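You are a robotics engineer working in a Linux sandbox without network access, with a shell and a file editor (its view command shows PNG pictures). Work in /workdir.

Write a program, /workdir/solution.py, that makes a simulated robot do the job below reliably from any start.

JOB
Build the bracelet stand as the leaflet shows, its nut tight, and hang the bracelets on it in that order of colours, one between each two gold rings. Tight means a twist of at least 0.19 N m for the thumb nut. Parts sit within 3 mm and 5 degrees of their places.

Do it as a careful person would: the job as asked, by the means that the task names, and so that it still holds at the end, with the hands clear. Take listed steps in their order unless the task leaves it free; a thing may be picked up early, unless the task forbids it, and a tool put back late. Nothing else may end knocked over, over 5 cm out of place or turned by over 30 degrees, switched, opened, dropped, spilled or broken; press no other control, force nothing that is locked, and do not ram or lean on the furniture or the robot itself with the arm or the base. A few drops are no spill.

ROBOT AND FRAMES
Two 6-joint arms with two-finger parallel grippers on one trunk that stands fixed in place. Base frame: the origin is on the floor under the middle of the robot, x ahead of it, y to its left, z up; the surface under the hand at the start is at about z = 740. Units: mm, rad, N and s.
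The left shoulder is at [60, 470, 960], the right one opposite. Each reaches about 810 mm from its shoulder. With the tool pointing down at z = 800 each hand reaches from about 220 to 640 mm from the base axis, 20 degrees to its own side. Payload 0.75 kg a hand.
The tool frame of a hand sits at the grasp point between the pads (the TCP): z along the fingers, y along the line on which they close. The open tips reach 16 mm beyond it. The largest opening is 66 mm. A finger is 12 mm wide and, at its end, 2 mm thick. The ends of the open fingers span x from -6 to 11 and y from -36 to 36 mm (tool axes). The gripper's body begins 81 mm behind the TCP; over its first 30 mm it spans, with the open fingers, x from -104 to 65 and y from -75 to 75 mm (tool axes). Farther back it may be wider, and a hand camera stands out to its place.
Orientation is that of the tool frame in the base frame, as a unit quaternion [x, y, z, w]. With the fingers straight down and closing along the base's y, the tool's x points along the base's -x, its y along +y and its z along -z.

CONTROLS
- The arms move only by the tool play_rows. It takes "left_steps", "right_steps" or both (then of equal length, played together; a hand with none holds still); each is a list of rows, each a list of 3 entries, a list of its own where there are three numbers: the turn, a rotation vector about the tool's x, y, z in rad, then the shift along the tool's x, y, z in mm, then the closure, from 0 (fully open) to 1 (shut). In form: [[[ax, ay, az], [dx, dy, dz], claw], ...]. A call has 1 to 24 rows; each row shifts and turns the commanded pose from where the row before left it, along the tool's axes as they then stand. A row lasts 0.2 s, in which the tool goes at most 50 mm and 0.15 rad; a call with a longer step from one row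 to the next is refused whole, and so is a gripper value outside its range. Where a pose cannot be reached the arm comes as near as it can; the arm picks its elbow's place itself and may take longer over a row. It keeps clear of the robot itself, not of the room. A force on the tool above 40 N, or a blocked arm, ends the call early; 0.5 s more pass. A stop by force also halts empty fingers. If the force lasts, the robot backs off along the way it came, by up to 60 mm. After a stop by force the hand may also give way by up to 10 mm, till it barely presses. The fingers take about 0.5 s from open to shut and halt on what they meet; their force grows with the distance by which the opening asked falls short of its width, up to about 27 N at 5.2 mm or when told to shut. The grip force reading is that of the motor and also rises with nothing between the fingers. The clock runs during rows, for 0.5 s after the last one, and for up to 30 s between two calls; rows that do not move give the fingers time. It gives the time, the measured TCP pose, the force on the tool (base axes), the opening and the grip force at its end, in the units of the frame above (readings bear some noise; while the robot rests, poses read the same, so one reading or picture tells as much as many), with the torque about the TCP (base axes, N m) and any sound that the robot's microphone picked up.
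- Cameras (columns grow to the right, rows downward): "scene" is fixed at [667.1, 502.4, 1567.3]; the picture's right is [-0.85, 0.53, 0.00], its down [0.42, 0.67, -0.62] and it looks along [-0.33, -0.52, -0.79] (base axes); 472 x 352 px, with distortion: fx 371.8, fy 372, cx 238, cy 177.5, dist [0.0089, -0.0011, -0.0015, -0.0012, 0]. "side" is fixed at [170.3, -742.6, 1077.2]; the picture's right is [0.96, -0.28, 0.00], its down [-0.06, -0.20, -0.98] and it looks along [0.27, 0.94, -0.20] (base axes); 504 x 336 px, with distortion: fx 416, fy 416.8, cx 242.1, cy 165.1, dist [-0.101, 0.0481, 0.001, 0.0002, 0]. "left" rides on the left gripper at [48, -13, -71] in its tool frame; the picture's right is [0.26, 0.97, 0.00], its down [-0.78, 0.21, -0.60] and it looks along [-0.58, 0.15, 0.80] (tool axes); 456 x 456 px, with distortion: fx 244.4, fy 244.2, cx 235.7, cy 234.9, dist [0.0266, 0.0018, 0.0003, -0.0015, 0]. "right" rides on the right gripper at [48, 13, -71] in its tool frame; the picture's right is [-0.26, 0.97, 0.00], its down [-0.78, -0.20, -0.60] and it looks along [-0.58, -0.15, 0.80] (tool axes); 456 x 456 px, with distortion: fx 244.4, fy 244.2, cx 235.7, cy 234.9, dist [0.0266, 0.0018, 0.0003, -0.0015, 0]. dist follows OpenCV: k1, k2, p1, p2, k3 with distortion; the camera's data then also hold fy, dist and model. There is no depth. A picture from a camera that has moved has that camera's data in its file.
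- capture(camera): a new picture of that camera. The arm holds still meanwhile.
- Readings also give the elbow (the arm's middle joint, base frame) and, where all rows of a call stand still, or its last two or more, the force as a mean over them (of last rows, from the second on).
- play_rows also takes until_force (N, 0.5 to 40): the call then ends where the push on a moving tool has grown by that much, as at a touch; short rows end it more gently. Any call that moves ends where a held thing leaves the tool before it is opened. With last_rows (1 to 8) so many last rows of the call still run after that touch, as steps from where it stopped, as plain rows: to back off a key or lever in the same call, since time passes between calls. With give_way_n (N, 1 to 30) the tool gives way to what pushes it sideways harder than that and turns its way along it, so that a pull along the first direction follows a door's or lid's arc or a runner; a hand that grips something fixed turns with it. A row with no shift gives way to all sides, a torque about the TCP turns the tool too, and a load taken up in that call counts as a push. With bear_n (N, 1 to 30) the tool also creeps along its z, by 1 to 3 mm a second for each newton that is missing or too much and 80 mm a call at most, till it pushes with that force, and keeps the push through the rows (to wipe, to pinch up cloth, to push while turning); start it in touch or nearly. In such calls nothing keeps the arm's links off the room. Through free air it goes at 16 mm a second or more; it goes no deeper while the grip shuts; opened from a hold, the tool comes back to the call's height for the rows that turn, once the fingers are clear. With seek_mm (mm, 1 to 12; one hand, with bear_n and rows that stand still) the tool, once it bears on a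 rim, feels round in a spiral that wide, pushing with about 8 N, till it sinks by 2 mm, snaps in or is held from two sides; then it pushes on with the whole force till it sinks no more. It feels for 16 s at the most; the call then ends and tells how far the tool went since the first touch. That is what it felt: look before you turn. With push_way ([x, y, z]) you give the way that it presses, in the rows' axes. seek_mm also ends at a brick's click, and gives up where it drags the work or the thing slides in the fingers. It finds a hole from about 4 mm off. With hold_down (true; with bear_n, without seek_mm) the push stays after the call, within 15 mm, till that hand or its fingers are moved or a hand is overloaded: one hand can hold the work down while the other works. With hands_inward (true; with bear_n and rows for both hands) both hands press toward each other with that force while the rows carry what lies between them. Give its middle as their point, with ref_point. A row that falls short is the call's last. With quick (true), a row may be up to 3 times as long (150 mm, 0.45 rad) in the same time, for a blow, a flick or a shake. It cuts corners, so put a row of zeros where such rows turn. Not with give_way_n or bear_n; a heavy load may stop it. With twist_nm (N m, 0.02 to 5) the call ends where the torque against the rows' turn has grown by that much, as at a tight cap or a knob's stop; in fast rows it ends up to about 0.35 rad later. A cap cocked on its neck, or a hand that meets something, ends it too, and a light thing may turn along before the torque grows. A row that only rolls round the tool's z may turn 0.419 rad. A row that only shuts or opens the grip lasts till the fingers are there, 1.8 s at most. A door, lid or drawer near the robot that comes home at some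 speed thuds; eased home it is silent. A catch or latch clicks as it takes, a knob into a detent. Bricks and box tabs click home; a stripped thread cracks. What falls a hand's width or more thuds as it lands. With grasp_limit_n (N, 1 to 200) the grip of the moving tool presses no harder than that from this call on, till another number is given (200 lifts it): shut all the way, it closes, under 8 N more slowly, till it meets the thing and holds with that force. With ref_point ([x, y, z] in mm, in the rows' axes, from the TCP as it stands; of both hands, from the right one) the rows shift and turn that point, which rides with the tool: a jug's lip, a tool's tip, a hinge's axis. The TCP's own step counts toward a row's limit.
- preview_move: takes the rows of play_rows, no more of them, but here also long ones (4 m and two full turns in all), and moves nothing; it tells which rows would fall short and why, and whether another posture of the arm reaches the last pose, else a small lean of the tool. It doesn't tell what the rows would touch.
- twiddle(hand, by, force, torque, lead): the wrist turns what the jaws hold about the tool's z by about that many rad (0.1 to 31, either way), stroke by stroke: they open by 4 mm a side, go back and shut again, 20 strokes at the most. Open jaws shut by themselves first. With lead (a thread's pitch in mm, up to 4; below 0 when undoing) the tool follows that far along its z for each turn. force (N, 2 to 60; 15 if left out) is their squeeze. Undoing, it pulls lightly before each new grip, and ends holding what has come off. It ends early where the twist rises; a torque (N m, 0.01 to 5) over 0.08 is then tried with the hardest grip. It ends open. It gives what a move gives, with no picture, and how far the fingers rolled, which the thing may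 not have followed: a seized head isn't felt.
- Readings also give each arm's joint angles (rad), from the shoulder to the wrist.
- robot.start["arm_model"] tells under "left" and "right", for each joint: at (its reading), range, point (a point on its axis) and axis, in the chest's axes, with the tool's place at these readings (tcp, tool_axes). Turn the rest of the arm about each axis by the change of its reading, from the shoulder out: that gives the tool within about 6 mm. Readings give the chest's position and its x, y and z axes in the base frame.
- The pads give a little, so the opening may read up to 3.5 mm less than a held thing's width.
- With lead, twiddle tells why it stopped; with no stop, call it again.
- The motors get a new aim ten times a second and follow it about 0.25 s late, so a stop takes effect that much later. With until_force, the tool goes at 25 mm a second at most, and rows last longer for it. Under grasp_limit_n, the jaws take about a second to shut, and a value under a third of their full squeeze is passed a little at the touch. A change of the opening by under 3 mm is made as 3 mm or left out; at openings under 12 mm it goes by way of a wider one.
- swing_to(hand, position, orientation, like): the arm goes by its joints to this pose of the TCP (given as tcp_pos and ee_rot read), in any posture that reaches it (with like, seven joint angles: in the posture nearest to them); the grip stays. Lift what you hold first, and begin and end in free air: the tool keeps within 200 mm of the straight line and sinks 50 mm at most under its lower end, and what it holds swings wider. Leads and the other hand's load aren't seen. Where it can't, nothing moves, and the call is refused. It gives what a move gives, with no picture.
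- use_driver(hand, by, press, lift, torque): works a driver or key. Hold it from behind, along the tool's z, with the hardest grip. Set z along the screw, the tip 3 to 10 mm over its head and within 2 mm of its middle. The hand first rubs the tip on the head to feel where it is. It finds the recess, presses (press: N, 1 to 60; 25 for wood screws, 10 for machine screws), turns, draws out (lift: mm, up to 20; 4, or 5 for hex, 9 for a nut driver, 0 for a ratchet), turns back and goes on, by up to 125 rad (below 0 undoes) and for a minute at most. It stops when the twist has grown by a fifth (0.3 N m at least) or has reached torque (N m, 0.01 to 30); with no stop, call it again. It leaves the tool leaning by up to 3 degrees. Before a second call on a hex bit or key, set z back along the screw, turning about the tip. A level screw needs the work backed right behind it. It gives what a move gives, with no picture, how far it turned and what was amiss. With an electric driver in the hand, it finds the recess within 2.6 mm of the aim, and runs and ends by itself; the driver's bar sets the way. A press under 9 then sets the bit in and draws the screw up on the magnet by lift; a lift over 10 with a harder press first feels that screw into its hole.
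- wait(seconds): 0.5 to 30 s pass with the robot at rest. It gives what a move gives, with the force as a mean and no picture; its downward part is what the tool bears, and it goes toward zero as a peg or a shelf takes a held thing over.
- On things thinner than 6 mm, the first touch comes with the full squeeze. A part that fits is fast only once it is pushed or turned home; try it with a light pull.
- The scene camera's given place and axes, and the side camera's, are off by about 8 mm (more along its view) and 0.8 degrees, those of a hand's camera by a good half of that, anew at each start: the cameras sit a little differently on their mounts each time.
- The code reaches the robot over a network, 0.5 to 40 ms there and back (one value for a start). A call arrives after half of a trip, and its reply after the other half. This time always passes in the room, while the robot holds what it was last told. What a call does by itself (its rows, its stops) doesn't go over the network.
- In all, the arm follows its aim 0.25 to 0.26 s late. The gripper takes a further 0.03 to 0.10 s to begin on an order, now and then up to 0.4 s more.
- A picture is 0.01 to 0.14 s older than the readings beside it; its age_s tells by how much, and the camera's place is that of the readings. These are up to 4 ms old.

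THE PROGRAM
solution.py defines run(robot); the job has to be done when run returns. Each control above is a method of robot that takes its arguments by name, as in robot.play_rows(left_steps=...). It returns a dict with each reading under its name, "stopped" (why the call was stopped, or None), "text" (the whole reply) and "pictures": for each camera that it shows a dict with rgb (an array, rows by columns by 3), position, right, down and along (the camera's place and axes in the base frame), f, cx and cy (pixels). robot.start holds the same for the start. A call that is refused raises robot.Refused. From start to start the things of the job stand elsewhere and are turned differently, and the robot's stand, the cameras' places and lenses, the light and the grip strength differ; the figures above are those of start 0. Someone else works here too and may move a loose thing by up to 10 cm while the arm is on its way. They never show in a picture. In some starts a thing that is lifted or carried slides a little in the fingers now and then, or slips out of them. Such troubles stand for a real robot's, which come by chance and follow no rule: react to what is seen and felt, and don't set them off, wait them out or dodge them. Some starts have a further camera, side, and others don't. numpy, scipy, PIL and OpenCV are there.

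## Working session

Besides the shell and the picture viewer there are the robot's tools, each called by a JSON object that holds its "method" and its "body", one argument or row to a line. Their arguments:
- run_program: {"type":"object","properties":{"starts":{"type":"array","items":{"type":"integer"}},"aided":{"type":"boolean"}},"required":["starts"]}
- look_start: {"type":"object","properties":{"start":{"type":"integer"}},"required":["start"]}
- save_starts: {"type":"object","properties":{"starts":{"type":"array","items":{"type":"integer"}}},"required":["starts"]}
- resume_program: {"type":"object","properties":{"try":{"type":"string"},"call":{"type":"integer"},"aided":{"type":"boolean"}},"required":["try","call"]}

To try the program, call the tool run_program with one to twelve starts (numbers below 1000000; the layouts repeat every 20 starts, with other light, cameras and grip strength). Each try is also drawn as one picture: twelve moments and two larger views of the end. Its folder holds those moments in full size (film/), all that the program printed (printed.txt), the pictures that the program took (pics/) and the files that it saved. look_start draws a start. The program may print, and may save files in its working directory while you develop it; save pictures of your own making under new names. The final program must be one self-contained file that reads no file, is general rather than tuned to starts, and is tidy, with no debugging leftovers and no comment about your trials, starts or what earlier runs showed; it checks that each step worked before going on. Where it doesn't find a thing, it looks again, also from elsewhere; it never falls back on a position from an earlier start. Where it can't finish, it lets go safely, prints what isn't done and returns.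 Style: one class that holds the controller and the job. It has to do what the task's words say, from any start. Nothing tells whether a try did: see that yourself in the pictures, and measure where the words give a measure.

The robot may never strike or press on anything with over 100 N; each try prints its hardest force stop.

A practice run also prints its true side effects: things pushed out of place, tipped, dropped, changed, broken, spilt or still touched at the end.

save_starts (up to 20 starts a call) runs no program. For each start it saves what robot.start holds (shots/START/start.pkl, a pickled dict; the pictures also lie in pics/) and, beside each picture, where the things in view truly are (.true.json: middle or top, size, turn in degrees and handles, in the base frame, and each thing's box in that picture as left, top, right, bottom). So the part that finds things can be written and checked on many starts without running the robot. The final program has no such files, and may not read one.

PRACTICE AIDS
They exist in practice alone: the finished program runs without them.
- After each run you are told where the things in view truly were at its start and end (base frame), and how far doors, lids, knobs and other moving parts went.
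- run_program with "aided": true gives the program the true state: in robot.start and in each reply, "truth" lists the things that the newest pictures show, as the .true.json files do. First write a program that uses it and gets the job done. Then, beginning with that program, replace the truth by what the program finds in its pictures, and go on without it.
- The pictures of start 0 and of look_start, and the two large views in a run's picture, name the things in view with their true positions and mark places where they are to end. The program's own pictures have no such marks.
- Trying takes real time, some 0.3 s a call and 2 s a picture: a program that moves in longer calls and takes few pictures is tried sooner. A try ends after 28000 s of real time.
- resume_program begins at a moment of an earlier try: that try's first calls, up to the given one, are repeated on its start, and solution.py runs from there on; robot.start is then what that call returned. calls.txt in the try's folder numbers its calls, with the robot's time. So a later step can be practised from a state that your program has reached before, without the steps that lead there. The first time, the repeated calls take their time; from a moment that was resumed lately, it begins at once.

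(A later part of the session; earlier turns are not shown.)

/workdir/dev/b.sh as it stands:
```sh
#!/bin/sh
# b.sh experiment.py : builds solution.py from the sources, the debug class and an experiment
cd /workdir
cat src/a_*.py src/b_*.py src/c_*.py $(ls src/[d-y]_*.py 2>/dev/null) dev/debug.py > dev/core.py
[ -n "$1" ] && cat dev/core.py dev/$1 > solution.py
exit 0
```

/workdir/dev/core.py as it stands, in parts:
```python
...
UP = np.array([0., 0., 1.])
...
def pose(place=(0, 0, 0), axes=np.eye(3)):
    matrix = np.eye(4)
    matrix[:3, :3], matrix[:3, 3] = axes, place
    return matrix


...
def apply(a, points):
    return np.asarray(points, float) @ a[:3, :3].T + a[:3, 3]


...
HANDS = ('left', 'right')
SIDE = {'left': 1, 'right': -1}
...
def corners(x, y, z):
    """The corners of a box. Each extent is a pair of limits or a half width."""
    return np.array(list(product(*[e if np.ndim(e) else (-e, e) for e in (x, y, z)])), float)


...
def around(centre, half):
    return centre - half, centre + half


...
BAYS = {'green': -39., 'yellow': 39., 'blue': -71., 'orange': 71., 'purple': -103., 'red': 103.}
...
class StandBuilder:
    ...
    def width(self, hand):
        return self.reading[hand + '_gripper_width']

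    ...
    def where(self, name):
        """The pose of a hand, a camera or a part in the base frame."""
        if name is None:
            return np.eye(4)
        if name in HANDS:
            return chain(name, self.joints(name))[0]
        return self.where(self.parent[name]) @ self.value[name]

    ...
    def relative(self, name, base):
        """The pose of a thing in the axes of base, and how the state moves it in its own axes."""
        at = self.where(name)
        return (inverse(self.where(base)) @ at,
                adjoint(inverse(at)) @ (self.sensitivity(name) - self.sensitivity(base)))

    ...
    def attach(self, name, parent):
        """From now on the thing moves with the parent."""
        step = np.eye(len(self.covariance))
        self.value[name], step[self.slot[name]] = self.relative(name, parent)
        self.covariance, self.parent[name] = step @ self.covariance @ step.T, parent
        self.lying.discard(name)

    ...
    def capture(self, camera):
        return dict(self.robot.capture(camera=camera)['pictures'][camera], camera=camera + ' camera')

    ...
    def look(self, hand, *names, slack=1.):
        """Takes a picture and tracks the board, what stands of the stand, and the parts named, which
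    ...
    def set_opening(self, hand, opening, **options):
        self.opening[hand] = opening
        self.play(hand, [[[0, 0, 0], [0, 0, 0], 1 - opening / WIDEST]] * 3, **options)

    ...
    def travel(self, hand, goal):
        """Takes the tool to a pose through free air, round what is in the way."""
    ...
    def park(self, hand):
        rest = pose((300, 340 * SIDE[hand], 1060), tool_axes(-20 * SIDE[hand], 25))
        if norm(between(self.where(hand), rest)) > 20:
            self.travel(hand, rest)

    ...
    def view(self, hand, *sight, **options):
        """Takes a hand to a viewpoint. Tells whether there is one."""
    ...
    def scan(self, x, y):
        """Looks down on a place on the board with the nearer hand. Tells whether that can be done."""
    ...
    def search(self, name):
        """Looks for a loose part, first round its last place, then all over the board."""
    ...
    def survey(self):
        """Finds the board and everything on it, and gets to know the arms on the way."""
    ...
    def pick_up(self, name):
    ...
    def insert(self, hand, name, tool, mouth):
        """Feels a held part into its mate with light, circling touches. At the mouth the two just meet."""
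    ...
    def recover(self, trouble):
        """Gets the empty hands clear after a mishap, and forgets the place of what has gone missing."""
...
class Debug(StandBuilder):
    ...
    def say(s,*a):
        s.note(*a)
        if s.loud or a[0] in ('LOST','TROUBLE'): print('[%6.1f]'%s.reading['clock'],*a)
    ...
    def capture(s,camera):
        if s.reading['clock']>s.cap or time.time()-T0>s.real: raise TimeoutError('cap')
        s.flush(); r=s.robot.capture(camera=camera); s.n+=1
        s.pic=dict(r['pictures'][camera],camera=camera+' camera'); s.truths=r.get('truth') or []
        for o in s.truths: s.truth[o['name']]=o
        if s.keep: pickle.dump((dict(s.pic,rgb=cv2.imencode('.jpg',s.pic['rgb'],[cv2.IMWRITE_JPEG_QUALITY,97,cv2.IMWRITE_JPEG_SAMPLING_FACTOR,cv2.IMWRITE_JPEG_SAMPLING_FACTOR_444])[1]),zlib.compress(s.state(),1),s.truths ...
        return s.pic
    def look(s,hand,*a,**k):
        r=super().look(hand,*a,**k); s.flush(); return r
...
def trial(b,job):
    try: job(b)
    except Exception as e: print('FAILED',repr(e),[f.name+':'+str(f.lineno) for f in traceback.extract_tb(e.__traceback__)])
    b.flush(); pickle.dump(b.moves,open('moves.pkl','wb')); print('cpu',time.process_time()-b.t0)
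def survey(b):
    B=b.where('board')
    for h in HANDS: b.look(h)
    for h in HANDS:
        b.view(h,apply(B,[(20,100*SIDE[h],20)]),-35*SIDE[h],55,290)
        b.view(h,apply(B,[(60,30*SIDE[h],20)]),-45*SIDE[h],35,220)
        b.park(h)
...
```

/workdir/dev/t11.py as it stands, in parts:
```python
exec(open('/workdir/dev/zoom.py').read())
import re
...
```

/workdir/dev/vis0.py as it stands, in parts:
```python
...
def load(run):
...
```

View /workdir/v/a.png

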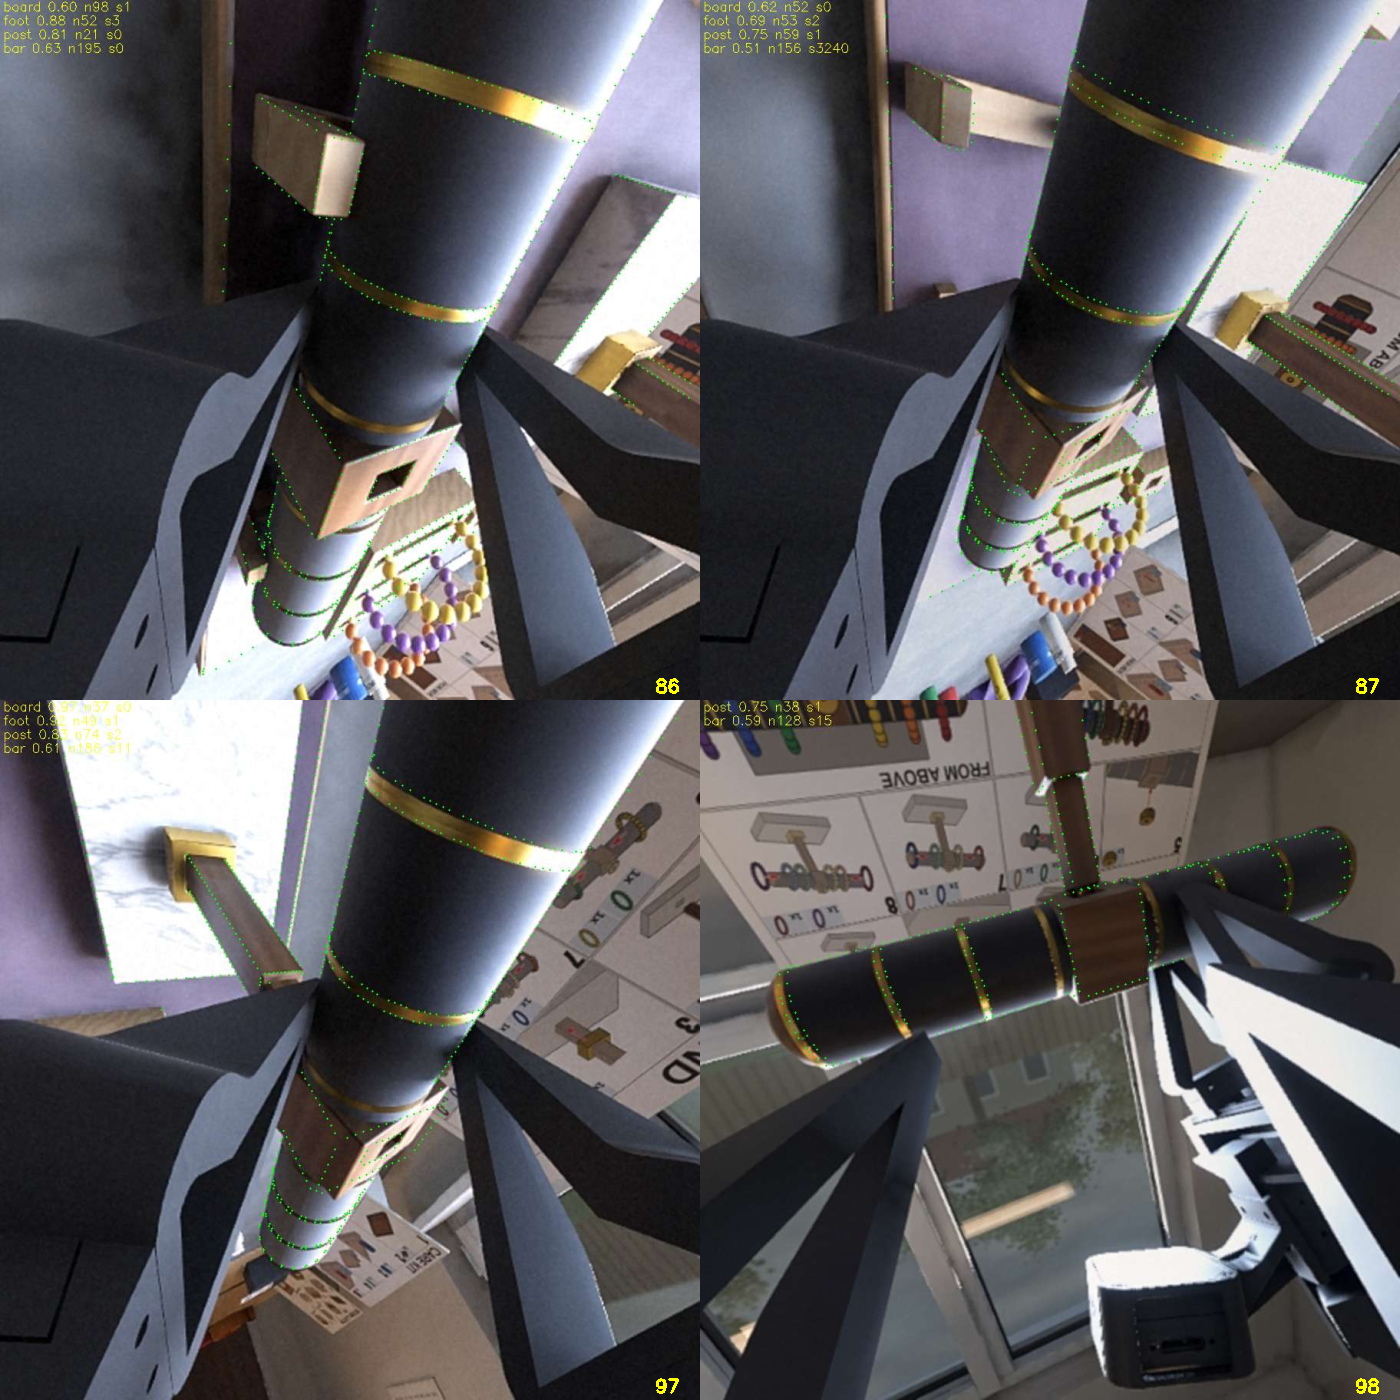

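```bash
cd /workdir; cat > dev/t12.py <<'E'
import re,sys,glob
for f in sorted(sum([glob.glob('/workdir/runs/%s_*/log.txt'%r) for r in sys.argv[1:]],[])):
    last=''
    for l in open(f):
        if '  pic' in l:
            for n,sh,c,s,s2 in re.findall(r'(\w+):([\d.]+)/(\d+)/(\d+),(\d+)',l):
                if int(s)>250: print(f.split('/')[3],l[:22],n,sh,c,s,s2,'| after',last[:40].strip())
        elif '  move' not in l: last=l
E
python dev/t12.py 038 039 | awk '{print}' | head -70; sed -n '/PICK bar/,/TROUBLE/p' runs/039_start46/log.txt | tail -6 | cut -c1-250
```

```text
038_start25 [ 149.3]   pic 34 left sleeve 0.67 33 299 6 | after [ 137.8] TURN sleeve left 7.9 width 31.1
038_start28 [ 283.3]   pic 107 lef bar 0.63 196 519 22 | after [ 278.2] OBSERVER [396.1 -13.  963.1] [9
039_start40 [1010.2]   pic 233 rig green 0.74 61 309 6 | after [ 995.2] TURN green right 9.9 width 8.2
039_start42 [ 386.9]   pic 102 lef nut 0.67 39 357 2 | after [ 378.0] TURN nut left 15.1 width 25.0 y
039_start48 [ 254.0]   pic 87 left bar 0.51 156 3240 11 | after [ 224.6] PICK bar left 9.5 [ 5.3 -0.  -8
039_start48 [ 407.1]   pic 176 lef bar 0.61 189 338 16 | after [ 399.6] OBSERVER [394.9 -11.3 968.8] [
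039_start48 [ 413.1]   pic 180 lef bar 0.60 197 1852 13 | after [ 399.6] OBSERVER [394.9 -11.3 968.8] [
039_start48 [ 549.9]   pic 259 lef bar 0.60 200 1195 7 | after [ 544.0] PECK bar [2.92, -0.29, 188.48,
[ 260.0]   pic 91 left  board:0.78/158/1,1 foot:0.88/70/3,3 bar:0.62/154/2,2
[ 263.5]   move l 10 [322.  46. 787.] e [ 2. -0.  2. -8. -1.  5.] [-0.5  1.1 -1. ] F [-2.1, 4.9, 2.0]
[ 263.5]   pic 92 left  board:0.75/150/2,2 foot:0.98/61/0,0 bar:0.57/168/2,2
[ 265.8]   pic 93 left  board:0.82/98/0,0 foot:0.93/66/1,1 bar:0.62/179/0,0
[ 269.4]   TEXT stopped in row 12 (left hand): the held thing left the tool; the commanded pose is now the measured one
[ 269.4] TROUBLE bar stopped in row 12 (left hand): the held thing left the tool; the commanded pose is now the measured one ['mount:1558', 'bring:1541', 'fetch:1485', 'pick_up:1436', 'move:1059', 'trace:1050', 'follow:1870', 'follow:1017', 'play:186
```

```bash
cd /workdir; cp -r src src_039; cat > dev/x_drop.py <<'E'
def drops(b):
    b.keep=False; b.survey(); r=np.random.default_rng(int(abs(b.robot.start['left_tcp_pos'][0])*10))
    names=list(r.permutation(list(BAYS))[:3])+['nut','sleeve']+list(r.permutation(['bar','post']))
    for name in names:
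        name=str(name)
        try:
            for h in HANDS: b.park(h)
            b.keep=True; b.capture('scene'); ref=b.n; b.keep=False
            b.pick_up(name); hand=b.parent[name]
            goal={'post':(0,0,25),'sleeve':(0,0,195),'bar':(0,0,210),'nut':(0,0,200)}.get(name) or (0,170*np.sign(BAYS[name]),135)
            share=r.uniform(-.3,1.1); share=np.clip(share,0,1)
            shift=(apply(b.where('foot'),goal)-b.where(name)[:3,3])*share+UP*50*np.sin(np.pi*share)
            if share>0:
                try: b.travel(hand,pose(shift)@b.where(hand))
                except Mishap as m: b.say('TROUBLE',name,m)
            at=b.relative(name,'board')[0][:3,3]
            b.attach(name,'board'); b.shapes.pop(name); b.set_opening(hand,min(b.width(hand)+25,66)); b.robot.wait(seconds=2)
            for h in HANDS: b.park(h)
            b.keep=True; b.capture('scene'); pics=[b.n]
            if b.scan(*at[:2]): pics.append(b.n)
            h='left' if at[1]>=0 else 'right'
            if b.view(h,apply(b.where('board'),corners(around(at[0],50),around(at[1],50),(20,20))),-60*SIDE[h],50,250,but=b.shapes): b.look(h); pics.append(b.n)
            b.keep=False
            b.say('DROP',name,ref,pics,at.round().tolist())
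        except Mishap as m:
            b.say('TROUBLE',name,m); b.recover(m)
def run(robot): trial(Debug(robot),drops)
E
sh dev/b.sh x_drop.py
```

```text
(no output)
```

{"method": "run_program", "body": {
  "starts": [0,1,3,5,7,8,9,11,12,18],
  "aided": true
}}

```text
start 0: the program ran to its end; ended at 446 s after 199 calls; force stops 0; side effects: none; picture: runs/040_start0/film.png
truly, at the start (base frame, mm): square post middle [538.0, -175.0, 846.0], turned -90.0 degrees; square sleeve middle [461.0, 324.0, 760.0], turned 131.0 degrees; velvet bar middle [330.0, 35.0, 780.0], turned -90.0 degrees; bead bracelet middle [427.0, 230.0, 792.0], turned -171.0 degrees; bead bracelet middle [427.0, -210.0, 792.0], turned -171.0 degrees; bead bracelet middle [427.0, -110.0, 792.0], turned -171.0 degrees; bead bracelet middle [427.0, 280.0, 792.0], turned -171.0 degrees; bead bracelet middle [427.0, 180.0, 792.0], turned -171.0 degrees; bead bracelet middle [427.0, -160.0, 792.0], turned -171.0 degrees; thumb nut middle [535.0, 260.0, 760.0], turned 90.0 degrees; bracelet board middle [435.0, 35.0, 761.0], turned -90.0 degrees; marble foot middle [495.0, 35.0, 765.0], turned -90.0 degrees; bracelet stand leaflet middle [714.0, -20.0, 873.0], turned -85.0 degrees
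truly, at the end (base frame, mm): square post middle [437.0, -124.0, 789.0], turned -88.0 degrees; square sleeve middle [470.0, 253.0, 788.0], turned 132.0 degrees; velvet bar middle [385.0, 26.0, 786.0], turned -90.0 degrees; bead bracelet middle [428.0, 229.0, 792.0], turned 91.0 degrees; bead bracelet middle [427.0, -210.0, 792.0], turned -90.0 degrees; bead bracelet middle [427.0, -109.0, 792.0], turned -89.0 degrees; bead bracelet middle [426.0, 279.0, 792.0], turned 90.0 degrees; bead bracelet middle [453.0, 25.0, 783.0], turned 91.0 degrees; bead bracelet middle [427.0, -160.0, 792.0], turned -90.0 degrees; thumb nut middle [512.0, 161.0, 760.0], turned -90.0 degrees; bracelet board middle [435.0, 35.0, 761.0], turned -90.0 degrees; marble foot middle [495.0, 35.0, 765.0], turned -90.0 degrees; bracelet stand leaflet middle [714.0, -20.0, 873.0], turned -85.0 degrees
[ 117.6] TROUBLE green a place is out of reach
cpu 73.281438842

start 1: the program ran to its end; ended at 464 s after 202 calls; force stops 0; side effects: tbar bar is still touched; picture: runs/040_start1/film.png
truly, at the start (base frame, mm): square post middle [638.0, -175.0, 846.0], turned -90.0 degrees; square sleeve middle [370.0, 42.0, 748.0], turned 132.0 degrees; velvet bar middle [430.0, 35.0, 780.0], turned -90.0 degrees; bead bracelet middle [527.0, 230.0, 792.0], turned -178.0 degrees; bead bracelet middle [527.0, -210.0, 792.0], turned -178.0 degrees; bead bracelet middle [527.0, -110.0, 792.0], turned -178.0 degrees; bead bracelet middle [527.0, 280.0, 792.0], turned -178.0 degrees; bead bracelet middle [527.0, 180.0, 792.0], turned -178.0 degrees; bead bracelet middle [527.0, -160.0, 792.0], turned -178.0 degrees; thumb nut middle [631.0, 245.0, 760.0], turned -30.0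 degrees; bracelet board middle [535.0, 35.0, 761.0], turned -90.0 degrees; marble foot middle [595.0, 35.0, 765.0], turned -90.0 degrees
truly, at the end (base frame, mm): square post middle [614.0, -72.0, 844.0], turned -89.0 degrees; square sleeve middle [481.0, 36.0, 760.0], turned 25.0 degrees; velvet bar middle [430.0, 36.0, 780.0], turned -90.0 degrees; bead bracelet middle [530.0, 228.0, 792.0], turned 7.0 degrees; bead bracelet middle [527.0, -210.0, 792.0], turned -120.0 degrees; bead bracelet middle [527.0, -110.0, 792.0], turned -119.0 degrees; bead bracelet middle [527.0, 280.0, 792.0], turned -118.0 degrees; bead bracelet middle [526.0, 179.0, 792.0], turned 90.0 degrees; bead bracelet middle [529.0, -162.0, 792.0], turned 90.0 degrees; thumb nut middle [604.0, 90.0, 786.0], turned -29.0 degrees; bracelet board middle [535.0, 35.0, 761.0], turned -90.0 degrees; marble foot middle [595.0, 35.0, 765.0], turned -90.0 degrees; bracelet stand leaflet middle [825.0, -3.0, 873.0], turned -84.0 degrees
[  82.5] TROUBLE blue a place is out of reach
[ 462.0] TROUBLE bar a place is out of reach
cpu 59.352556153

start 3: the program ran to its end; ended at 482 s after 212 calls; force stops 0; side effects: none; picture: runs/040_start3/film.png
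truly, at the start (base frame, mm): square post middle [538.0, -175.0, 846.0], turned -90.0 degrees; square sleeve middle [521.0, 312.0, 760.0], turned 178.0 degrees; velvet bar middle [330.0, 35.0, 780.0], turned -90.0 degrees; bead bracelet middle [427.0, 230.0, 792.0], turned -172.0 degrees; bead bracelet middle [427.0, -210.0, 792.0], turned -172.0 degrees; bead bracelet middle [427.0, -110.0, 792.0], turned -172.0 degrees; bead bracelet middle [427.0, 280.0, 792.0], turned -172.0 degrees; bead bracelet middle [427.0, 180.0, 792.0], turned -172.0 degrees; bead bracelet middle [427.0, -160.0, 792.0], turned -172.0 degrees; thumb nut middle [535.0, 260.0, 760.0], turned 90.0 degrees; bracelet board middle [435.0, 35.0, 761.0], turned -90.0 degrees; marble foot middle [495.0, 35.0, 765.0], turned -90.0 degrees; bracelet stand leaflet middle [712.0, -48.0, 873.0], turned -84.0 degrees
truly, at the end (base frame, mm): square post middle [523.0, -105.0, 784.0], turned 90.0 degrees; square sleeve middle [520.0, 308.0, 760.0], turned 179.0 degrees; velvet bar middle [378.0, 32.0, 795.0], turned -88.0 degrees; bead bracelet middle [602.0, 172.0, 770.0], turned -43.0 degrees; bead bracelet middle [427.0, -211.0, 792.0], turned 90.0 degrees; bead bracelet middle [424.0, -33.0, 771.0], turned -93.0 degrees; bead bracelet middle [427.0, 279.0, 792.0], turned 90.0 degrees; bead bracelet middle [592.0, -168.0, 762.0], turned -87.0 degrees; bead bracelet middle [427.0, -161.0, 792.0], turned 90.0 degrees; thumb nut middle [514.0, 142.0, 760.0], turned 90.0 degrees; bracelet board middle [435.0, 35.0, 761.0], turned -90.0 degrees; marble foot middle [495.0, 35.0, 765.0], turned -90.0 degrees; bracelet stand leaflet middle [712.0, -49.0, 873.0], turned -84.0 degrees
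cpu 77.950882643

start 5: the program ran to its end; ended at 469 s after 207 calls; force stops 0; side effects: none; picture: runs/040_start5/film.png
truly, at the start (base frame, mm): square post middle [638.0, -175.0, 846.0], turned -90.0 degrees; square sleeve middle [564.0, 356.0, 748.0], turned 64.0 degrees; velvet bar middle [430.0, 35.0, 780.0], turned -90.0 degrees; bead bracelet middle [527.0, 230.0, 792.0], turned -178.0 degrees; bead bracelet middle [527.0, -210.0, 792.0], turned -178.0 degrees; bead bracelet middle [527.0, -110.0, 792.0], turned -178.0 degrees; bead bracelet middle [527.0, 280.0, 792.0], turned -178.0 degrees; bead bracelet middle [527.0, 180.0, 792.0], turned -178.0 degrees; bead bracelet middle [527.0, -160.0, 792.0], turned -178.0 degrees; thumb nut middle [635.0, 260.0, 760.0], turned 90.0 degrees; bracelet board middle [535.0, 35.0, 761.0], turned -90.0 degrees; marble foot middle [595.0, 35.0, 765.0], turned -90.0 degrees
truly, at the end (base frame, mm): square post middle [625.0, -118.0, 844.0], turned -80.0 degrees; square sleeve middle [563.0, 356.0, 748.0], turned 64.0 degrees; velvet bar middle [508.0, 18.0, 786.0], turned -74.0 degrees; bead bracelet middle [562.0, 219.0, 818.0], turned 92.0 degrees; bead bracelet middle [521.0, -35.0, 787.0], turned 76.0 degrees; bead bracelet middle [523.0, -112.0, 792.0], turned 41.0 degrees; bead bracelet middle [527.0, 280.0, 792.0], turned -94.0 degrees; bead bracelet middle [529.0, 182.0, 792.0], turned -90.0 degrees; bead bracelet middle [527.0, -160.0, 792.0], turned -93.0 degrees; thumb nut middle [609.0, 83.0, 786.0], turned 91.0 degrees; bracelet board middle [535.0, 35.0, 761.0], turned -90.0 degrees; marble foot middle [595.0, 35.0, 765.0], turned -90.0 degrees; bracelet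 stand leaflet middle [812.0, -14.0, 873.0], turned -88.0 degrees
[ 194.6] TROUBLE blue a place is out of reach
[ 328.2] TROUBLE sleeve a place is out of reach
cpu 60.198689097000006

start 7: the program ran to its end; ended at 474 s after 205 calls; force stops 0; side effects: none; picture: runs/040_start7/film.png
truly, at the start (base frame, mm): square post middle [588.0, -125.0, 846.0], turned -90.0 degrees; square sleeve middle [634.0, 311.0, 756.0], turned -90.0 degrees; velvet bar middle [380.0, 85.0, 780.0], turned -90.0 degrees; bead bracelet middle [477.0, 280.0, 792.0], turned -173.0 degrees; bead bracelet middle [477.0, -160.0, 792.0], turned -173.0 degrees; bead bracelet middle [477.0, -60.0, 792.0], turned -173.0 degrees; bead bracelet middle [477.0, 330.0, 792.0], turned -173.0 degrees; bead bracelet middle [477.0, 230.0, 792.0], turned -173.0 degrees; bead bracelet middle [477.0, -110.0, 792.0], turned -173.0 degrees; thumb nut middle [578.0, 330.0, 760.0], turned 36.0 degrees; bracelet board middle [485.0, 85.0, 761.0], turned -90.0 degrees; marble foot middle [545.0, 85.0, 765.0], turned -90.0 degrees; bracelet stand leaflet middle [774.0, 140.0, 873.0], turned -91.0 degrees
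truly, at the end (base frame, mm): square post middle [558.0, 17.0, 870.0], turned -90.0 degrees; square sleeve middle [434.0, 156.0, 760.0], turned -134.0 degrees; velvet bar middle [381.0, 87.0, 780.0], turned -90.0 degrees; bead bracelet middle [562.0, 206.0, 757.0], turned -175.0 degrees; bead bracelet middle [477.0, -160.0, 792.0], turned -90.0 degrees; bead bracelet middle [441.0, -32.0, 772.0], turned -15.0 degrees; bead bracelet middle [477.0, 330.0, 792.0], turned -90.0 degrees; bead bracelet middle [477.0, 230.0, 792.0], turned -90.0 degrees; bead bracelet middle [477.0, -110.0, 792.0], turned -90.0 degrees; thumb nut middle [576.0, 305.0, 760.0], turned 36.0 degrees; marble foot middle [545.0, 85.0, 765.0], turned -90.0 degrees; bracelet board middle [485.0, 85.0, 761.0], turned -90.0 degrees; bracelet stand leaflet middle [774.0, 140.0, 873.0], turned -91.0 degrees
[ 391.7] TROUBLE bar a place is out of reach
cpu 64.708758185

start 8: the program ran to its end; ended at 454 s after 196 calls; force stops 0; side effects: none; picture: runs/040_start8/film.png
truly, at the start (base frame, mm): square post middle [538.0, -175.0, 846.0], turned -90.0 degrees; square sleeve middle [576.0, 343.0, 754.0], turned 151.0 degrees; velvet bar middle [330.0, 35.0, 780.0], turned -90.0 degrees; bead bracelet middle [427.0, 230.0, 792.0], turned -174.0 degrees; bead bracelet middle [427.0, -210.0, 792.0], turned -174.0 degrees; bead bracelet middle [427.0, -110.0, 792.0], turned -174.0 degrees; bead bracelet middle [427.0, 280.0, 792.0], turned -174.0 degrees; bead bracelet middle [427.0, 180.0, 792.0], turned -174.0 degrees; bead bracelet middle [427.0, -160.0, 792.0], turned -174.0 degrees; thumb nut middle [535.0, 260.0, 760.0], turned 90.0 degrees; bracelet board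 middle [435.0, 35.0, 761.0], turned -90.0 degrees; marble foot middle [495.0, 35.0, 765.0], turned -90.0 degrees; bracelet stand leaflet middle [731.0, 43.0, 873.0], turned -95.0 degrees
truly, at the end (base frame, mm): square post middle [500.0, -145.0, 761.0], turned 0.0 degrees; square sleeve middle [540.0, 235.0, 760.0], turned 154.0 degrees; velvet bar middle [330.0, 34.0, 780.0], turned -90.0 degrees; bead bracelet middle [427.0, 230.0, 792.0], turned -90.0 degrees; bead bracelet middle [454.0, -49.0, 789.0], turned -90.0 degrees; bead bracelet middle [427.0, -110.0, 792.0], turned -90.0 degrees; bead bracelet middle [427.0, 280.0, 792.0], turned -90.0 degrees; bead bracelet middle [427.0, 180.0, 792.0], turned -90.0 degrees; bead bracelet middle [580.0, -64.0, 754.0], turned 81.0 degrees; thumb nut middle [542.0, 173.0, 760.0], turned 99.0 degrees; bracelet board middle [435.0, 35.0, 761.0], turned -90.0 degrees; marble foot middle [495.0, 35.0, 765.0], turned -90.0 degrees
[ 254.9] TROUBLE nut the nut is not where it was
cpu 73.416205489

start 9: the program ran to its end; ended at 488 s after 211 calls; force stops 0; side effects: none; picture: runs/040_start9/film.png
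truly, at the start (base frame, mm): square post middle [588.0, -175.0, 846.0], turned -90.0 degrees; square sleeve middle [463.0, 138.0, 760.0], turned 78.0 degrees; velvet bar middle [380.0, 35.0, 780.0], turned -90.0 degrees; bead bracelet middle [477.0, 230.0, 792.0], turned -175.0 degrees; bead bracelet middle [477.0, -210.0, 792.0], turned -175.0 degrees; bead bracelet middle [477.0, -110.0, 792.0], turned -175.0 degrees; bead bracelet middle [477.0, 280.0, 792.0], turned -175.0 degrees; bead bracelet middle [477.0, 180.0, 792.0], turned -175.0 degrees; bead bracelet middle [477.0, -160.0, 792.0], turned -175.0 degrees; thumb nut middle [572.0, 267.0, 760.0], turned -85.0 degrees; bracelet board middle [485.0, 35.0, 761.0], turned -90.0 degrees; marble foot middle [545.0, 35.0, 765.0], turned -90.0 degrees; bracelet stand leaflet middle [771.0, 33.0, 873.0], turned -93.0 degrees
truly, at the end (base frame, mm): square post middle [640.0, -11.0, 749.0], turned -2.0 degrees; square sleeve middle [465.0, 137.0, 760.0], turned 84.0 degrees; velvet bar middle [426.0, 29.0, 785.0], turned -91.0 degrees; bead bracelet middle [478.0, 232.0, 792.0], turned -90.0 degrees; bead bracelet middle [538.0, -36.0, 783.0], turned 114.0 degrees; bead bracelet middle [477.0, -112.0, 791.0], turned 89.0 degrees; bead bracelet middle [477.0, 280.0, 792.0], turned -90.0 degrees; bead bracelet middle [534.0, -83.0, 771.0], turned 105.0 degrees; bead bracelet middle [477.0, -160.0, 792.0], turned -90.0 degrees; thumb nut middle [573.0, 267.0, 760.0], turned -87.0 degrees; marble foot middle [545.0, 35.0, 765.0], turned -90.0 degrees; bracelet board middle [485.0, 35.0, 761.0], turned -90.0 degrees; bracelet stand leaflet middle [772.0, 33.0, 873.0], turned -93.0 degrees
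cpu 69.887120198

start 11: the program ran to its end; ended at 434 s after 195 calls; force stops 0; side effects: none; picture: runs/040_start11/film.png
truly, at the start (base frame, mm): square post middle [538.0, -175.0, 846.0], turned -90.0 degrees; square sleeve middle [427.0, 324.0, 760.0], turned -13.0 degrees; velvet bar middle [330.0, 35.0, 780.0], turned -90.0 degrees; bead bracelet middle [427.0, 230.0, 792.0], turned -171.0 degrees; bead bracelet middle [427.0, -210.0, 792.0], turned -171.0 degrees; bead bracelet middle [427.0, -110.0, 792.0], turned -171.0 degrees; bead bracelet middle [427.0, 280.0, 792.0], turned -171.0 degrees; bead bracelet middle [427.0, 180.0, 792.0], turned -171.0 degrees; bead bracelet middle [427.0, -160.0, 792.0], turned -171.0 degrees; thumb nut middle [546.0, 260.0, 760.0], turned -81.0 degrees; bracelet board middle [435.0, 35.0, 761.0], turned -90.0 degrees; marble foot middle [495.0, 35.0, 765.0], turned -90.0 degrees; bracelet stand leaflet middle [732.0, 117.0, 873.0], turned -84.0 degrees
truly, at the end (base frame, mm): square post middle [631.0, -49.0, 749.0], turned -77.0 degrees; square sleeve middle [503.0, 253.0, 760.0], turned 51.0 degrees; velvet bar middle [460.0, 37.0, 798.0], turned -90.0 degrees; bead bracelet middle [427.0, 230.0, 792.0], turned 91.0 degrees; bead bracelet middle [429.0, -210.0, 792.0], turned -91.0 degrees; bead bracelet middle [428.0, -108.0, 791.0], turned -90.0 degrees; bead bracelet middle [368.0, 279.0, 774.0], turned -62.0 degrees; bead bracelet middle [427.0, 180.0, 792.0], turned -90.0 degrees; bead bracelet middle [427.0, -160.0, 792.0], turned -90.0 degrees; thumb nut middle [545.0, 260.0, 760.0], turned -81.0 degrees; marble foot middle [495.0, 35.0, 765.0], turned -90.0 degrees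; bracelet board middle [435.0, 35.0, 761.0], turned -90.0 degrees; polish bottle middle [545.0, -610.0, 781.0], turned -90.0 degrees; bracelet stand leaflet middle [732.0, 117.0, 873.0], turned -84.0 degrees; oil vial middle [445.0, -645.0, 774.0], turned -90.0 degrees
[ 119.8] TROUBLE orange a place is out of reach
cpu 71.769465231

start 12: the program ran to its end; ended at 406 s after 180 calls; force stops 1, the hardest at 40 N; side effects: none; picture: runs/040_start12/film.png
truly, at the start (base frame, mm): square post middle [538.0, -175.0, 846.0], turned -90.0 degrees; square sleeve middle [304.0, 223.0, 760.0], turned -95.0 degrees; velvet bar middle [330.0, 35.0, 780.0], turned -90.0 degrees; bead bracelet middle [427.0, 230.0, 792.0], turned -171.0 degrees; bead bracelet middle [427.0, -210.0, 792.0], turned -171.0 degrees; bead bracelet middle [427.0, -110.0, 792.0], turned -171.0 degrees; bead bracelet middle [427.0, 280.0, 792.0], turned -171.0 degrees; bead bracelet middle [427.0, 180.0, 792.0], turned -171.0 degrees; bead bracelet middle [427.0, -160.0, 792.0], turned -171.0 degrees; thumb nut middle [520.0, 263.0, 760.0], turned 146.0 degrees; bracelet board middle [435.0, 35.0, 761.0], turned -90.0 degrees; marble foot middle [495.0, 35.0, 765.0], turned -90.0 degrees; bracelet stand leaflet middle [731.0, 85.0, 873.0], turned -98.0 degrees
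truly, at the end (base frame, mm): square post middle [540.0, -174.0, 846.0], turned -89.0 degrees; square sleeve middle [311.0, 216.0, 760.0], turned -95.0 degrees; velvet bar middle [403.0, 35.0, 798.0], turned -90.0 degrees; bead bracelet middle [429.0, 230.0, 792.0], turned -89.0 degrees; bead bracelet middle [429.0, -209.0, 792.0], turned -90.0 degrees; bead bracelet middle [429.0, -109.0, 792.0], turned -90.0 degrees; bead bracelet middle [458.0, 67.0, 783.0], turned 90.0 degrees; bead bracelet middle [428.0, 180.0, 792.0], turned -90.0 degrees; bead bracelet middle [432.0, -161.0, 792.0], turned 86.0 degrees; thumb nut middle [521.0, 263.0, 760.0], turned 146.0 degrees; marble foot middle [496.0, 36.0, 765.0], turned -90.0 degrees; bracelet board middle [436.0, 35.0, 761.0], turned -90.0 degrees; bracelet stand leaflet middle [731.0, 85.0, 873.0], turned -98.0 degrees
[ 400.0] TROUBLE post stopped in row 10 (right hand): the force on the tool passed its limit at 40 N (the readings are from after the stop); the commanded pose is now the measured one
cpu 71.117826611

start 18: the program ran to its end; ended at 442 s after 198 calls; force stops 0; side effects: none; picture: runs/040_start18/film.png
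truly, at the start (base frame, mm): square post middle [538.0, -125.0, 846.0], turned -90.0 degrees; square sleeve middle [533.0, 256.0, 760.0], turned -105.0 degrees; velvet bar middle [330.0, 85.0, 780.0], turned -90.0 degrees; bead bracelet middle [427.0, 280.0, 792.0], turned -174.0 degrees; bead bracelet middle [427.0, -160.0, 792.0], turned -174.0 degrees; bead bracelet middle [427.0, -60.0, 792.0], turned -174.0 degrees; bead bracelet middle [427.0, 330.0, 792.0], turned -174.0 degrees; bead bracelet middle [427.0, 230.0, 792.0], turned -174.0 degrees; bead bracelet middle [427.0, -110.0, 792.0], turned -174.0 degrees; thumb nut middle [535.0, 310.0, 760.0], turned 90.0 degrees; bracelet board middle [435.0, 85.0, 761.0], turned -90.0 degrees; marble foot middle [495.0, 85.0, 765.0], turned -90.0 degrees; bracelet stand leaflet middle [723.0, 102.0, 873.0], turned -98.0 degrees
truly, at the end (base frame, mm): square post middle [538.0, -125.0, 846.0], turned -90.0 degrees; square sleeve middle [528.0, 231.0, 760.0], turned -105.0 degrees; velvet bar middle [413.0, 76.0, 786.0], turned -89.0 degrees; bead bracelet middle [427.0, 280.0, 792.0], turned -91.0 degrees; bead bracelet middle [427.0, -160.0, 792.0], turned -91.0 degrees; bead bracelet middle [467.0, 159.0, 775.0], turned -104.0 degrees; bead bracelet middle [427.0, 330.0, 792.0], turned -91.0 degrees; bead bracelet middle [427.0, 230.0, 792.0], turned -91.0 degrees; bead bracelet middle [429.0, -109.0, 792.0], turned -90.0 degrees; thumb nut middle [532.0, 311.0, 760.0], turned 90.0 degrees; bracelet board middle [435.0, 85.0, 761.0], turned -90.0 degrees; marble foot middle [495.0, 85.0, 765.0], turned -90.0 degrees; bracelet stand leaflet middle [723.0, 102.0, 873.0], turned -98.0 degrees
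[ 116.1] TROUBLE green there is no room to take the green
cpu 69.97805522099999
```

```bash
cd /workdir; rm -rf runs/040_*/pics; du -sh runs; grep -h DROP runs/040_start3/log.txt; tail -12 runs/040_start12/log.txt | cut -c1-200; cat > dev/drops.py <<'E'
import glob,re,sys,pickle,cv2,numpy as np
def drops(run='040'):
    out=[]
    for d in sorted(glob.glob('/workdir/runs/%s_*'%run),key=lambda d:int(d.split('start')[1])):
        for l in open(d+'/log.txt'):
            m=re.search(r'DROP (\w+) (\d+) (\[.*?\]) (\[.*\])',l)
            if m: out.append((d,m[1],int(m[2]),eval(m[3]),eval(m[4])))
    return out
def rgb(d,n): return cv2.imdecode(pickle.load(open('%s/p%03d.pkl'%(d,n),'rb'))[0]['rgb'],1)
if __name__=='__main__':
    D=[x for x in drops() if x[1] in sys.argv[1].split(',')]; ims=[]
    for d,name,ref,pics,at in D:
        im=cv2.resize(rgb(d,pics[1]),(380,380),interpolation=cv2.INTER_AREA); cv2.putText(im,d.split('start')[1]+' '+name,(5,370),0,.6,(255,255,0),2); ims.append(im)
    while len(ims)%5: ims.append(ims[0]*0)
    cv2.imwrite('/workdir/v/a.png',np.vstack([np.hstack(ims[i:i+5]) for i in range(0,len(ims),5)])[...,::-1])
E
python dev/drops.py post,bar
```

```text
770M	runs
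[ 107.8] DROP blue 8 [14, 15, 16] [55.0, -156.0, 147.0]
[ 156.4] DROP red 17 [23, 24, 25] [49.0, 175.0, 167.0]
[ 216.2] DROP yellow 26 [34, 35, 36] [-0.0, -98.0, 115.0]
[ 296.5] DROP nut 37 [44, 45, 46] [79.0, 108.0, 192.0]
[ 359.3] DROP sleeve 47 [56, 57, 58] [86.0, 273.0, 56.0]
[ 417.6] DROP post 59 [65, 66, 67] [67.0, -35.0, 78.0]
[ 481.7] DROP bar 68 [74, 75, 76] [-68.0, -0.0, 142.0]
[ 378.4] DROP bar 55 [61, 62, 63] [-35.0, 0.0, 187.0]
[ 383.8]   move l 19 [ 300.  340. 1057.] e [  9.   2.   7. -15.  -9.  16.] [ 0.1 -0.4 -2.8] F [3.7, -2.3, 1.3]
[ 383.8] PICK post right 12.2 [ 8.8 -0.  -4.7] [103.0, -210.0, 2.0, 0.0, 0.0, 0.0]
[ 383.8]   pic 64 scene 
[ 393.3]   move r 27 [ 481. -178.  853.] e [ -5.  -3.  -2.  11.  -2. -20.] [ 1.6 -1.9  1.2] F [-3.7, -3.4, 2.3]
[ 393.3]   pic 65 right board:0.52/38/1,1 post:0.78/84/1,1
[ 396.0]   move r 7 [ 501. -168.  841.] e [15. -5. -1. -0.  1. -4.] [-4.   7.4  3.3] F [-9.2, -3.7, 7.4]
[ 396.0]   pic 66 right board:0.30/23/0,0 post:0.67/115/4,4 post:0.67/115/2,2 board:0.30/24/0,0 board:0.31/24/0,0 post:0.47/80/0,0 post:0.47/77/0,0 board:0.33/26/0,0
[ 396.0]   pic 67 scene board:0.57/109/3,3
[ 400.0]   TEXT stopped in row 10 (right hand): the force on the tool passed its limit at 40 N (the readings are from after the stop); the commanded pose is now the measured one
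[ 400.0] TROUBLE post stopped in row 10 (right hand): the force on the tool passed its limit at 40 N (the readings are from after the stop); the commanded pose is now the measured one
[ 405.6]   move r 9 [ 466. -163.  861.] e [ -6. -22.   3.  12.  -3.  -7.] [ 2.  -2.1  8.6] F [3.5, 3.4, -3.5]
```

View /workdir/v/a.png

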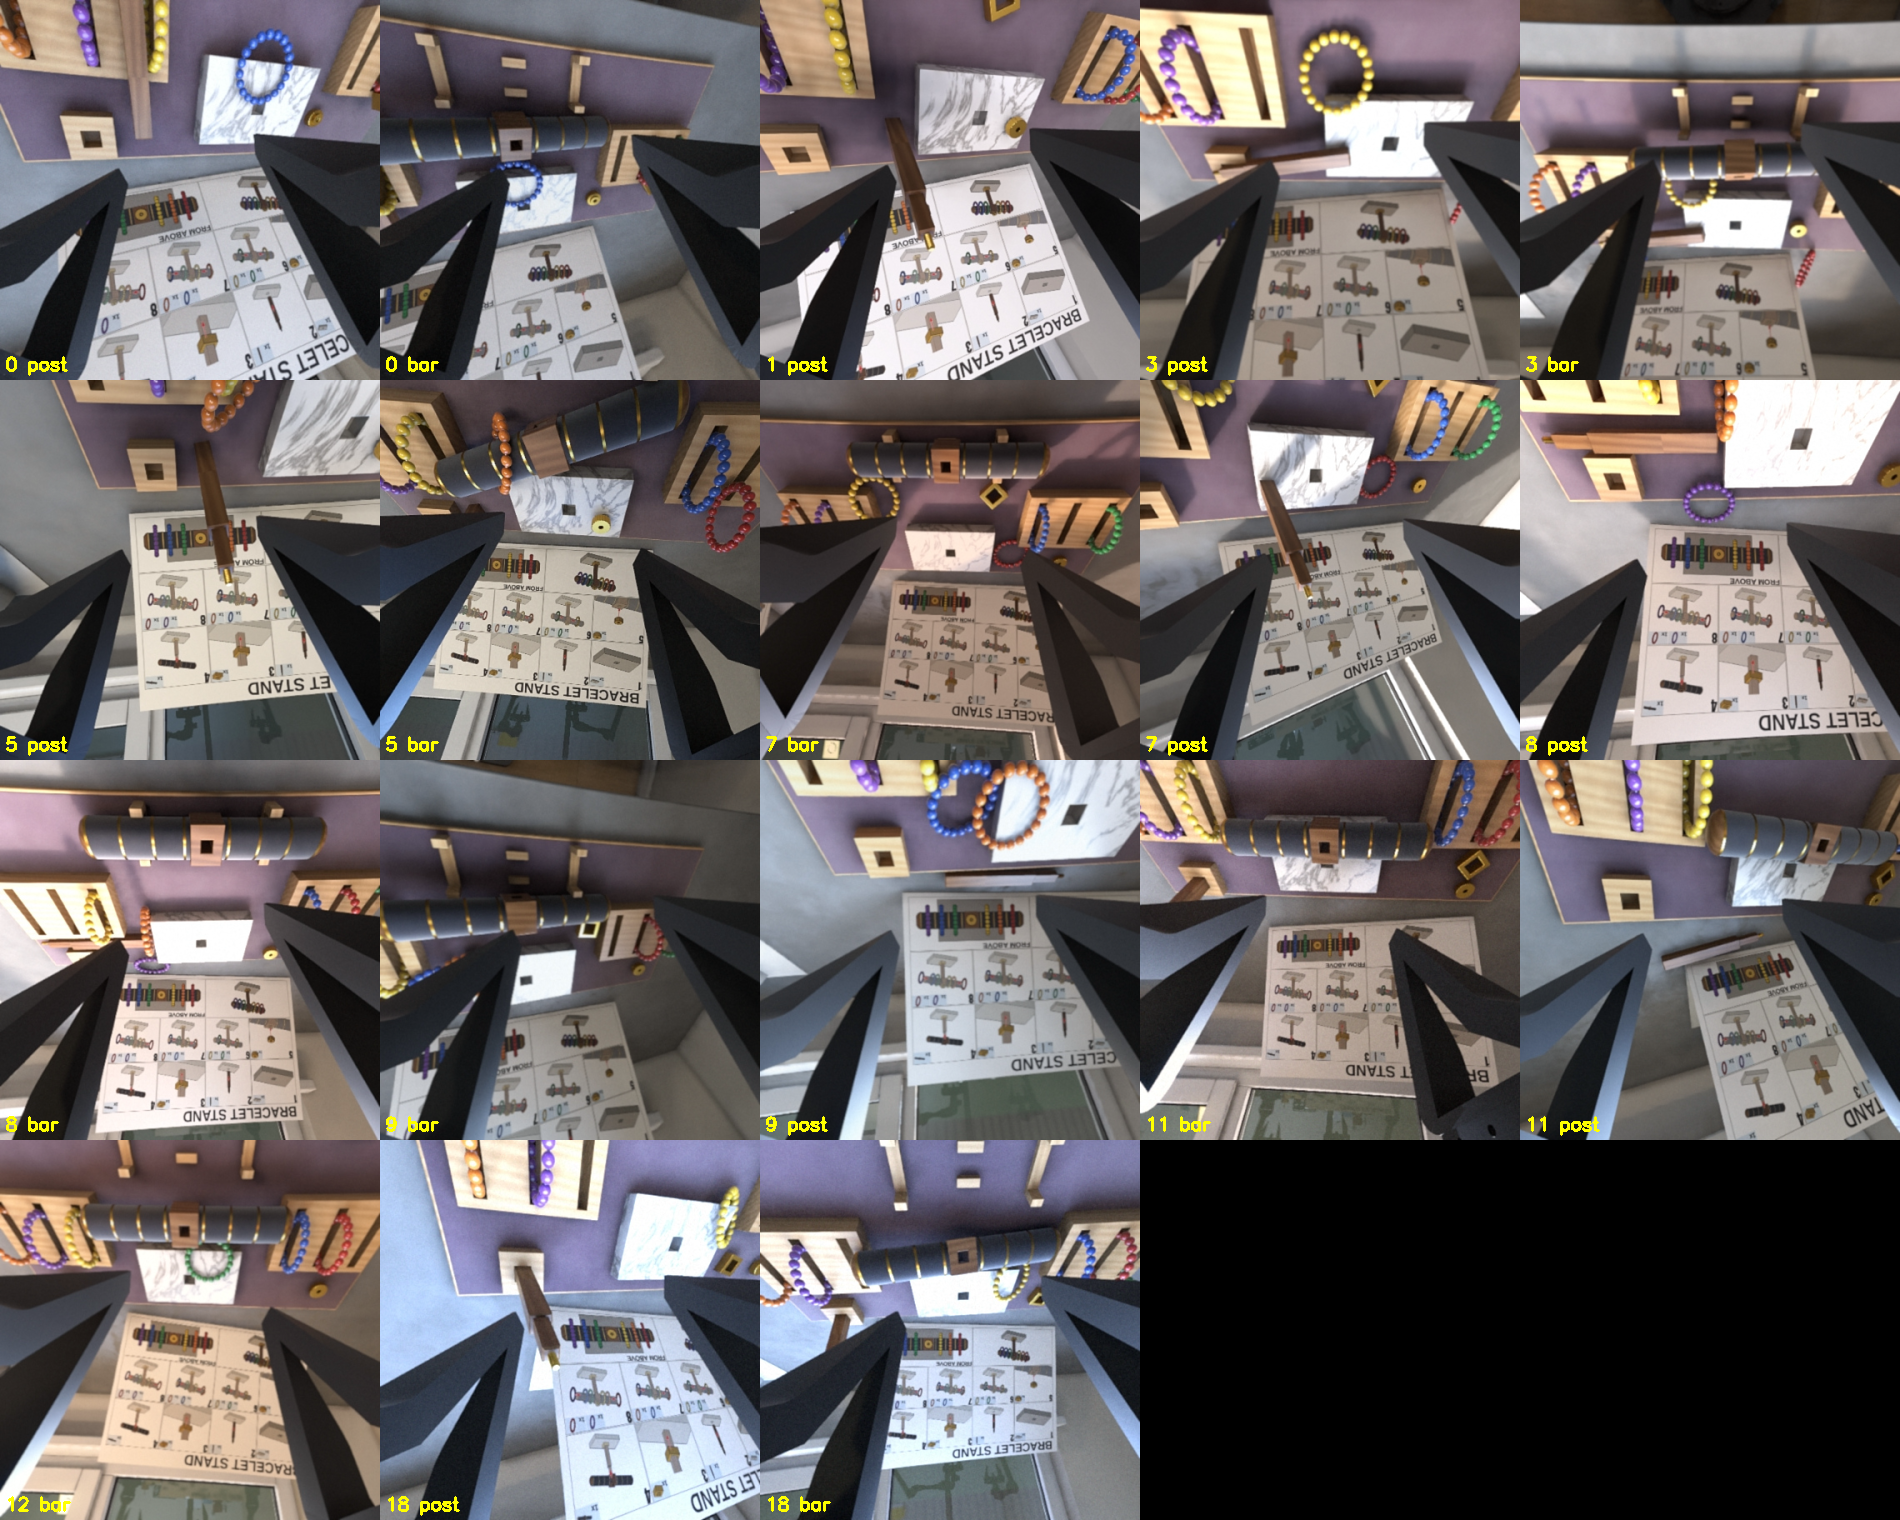

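```bash
cd /workdir; cat > dev/t13.py <<'E'
import sys; sys.path.insert(0,'/workdir/dev')
from drops import *
D=drops(); ims=[]
for d,name,ref,pics,at in D[::3][:20]:
    a,b=(cv2.GaussianBlur(np.log(rgb(d,n)+10.),(0,0),.8) for n in (ref,pics[0]))
    df=b-a; df-=np.median(df,axis=(0,1)); m=np.linalg.norm(df,axis=2)
    im=np.vstack([rgb(d,pics[0])[70:290,90:400],np.repeat(np.clip(m*300,0,255).astype(np.uint8)[70:290,90:400,None],3,2)])
    im=im.copy(); cv2.putText(im,d.split('start')[1]+' '+name,(5,430),0,.6,(255,255,0),2); ims.append(im)
cv2.imwrite('/workdir/v/a.png',np.vstack([np.hstack(ims[i:i+6]) for i in range(0,18,6)])[...,::-1])
E
python dev/t13.py
```

```text
(no output)
```

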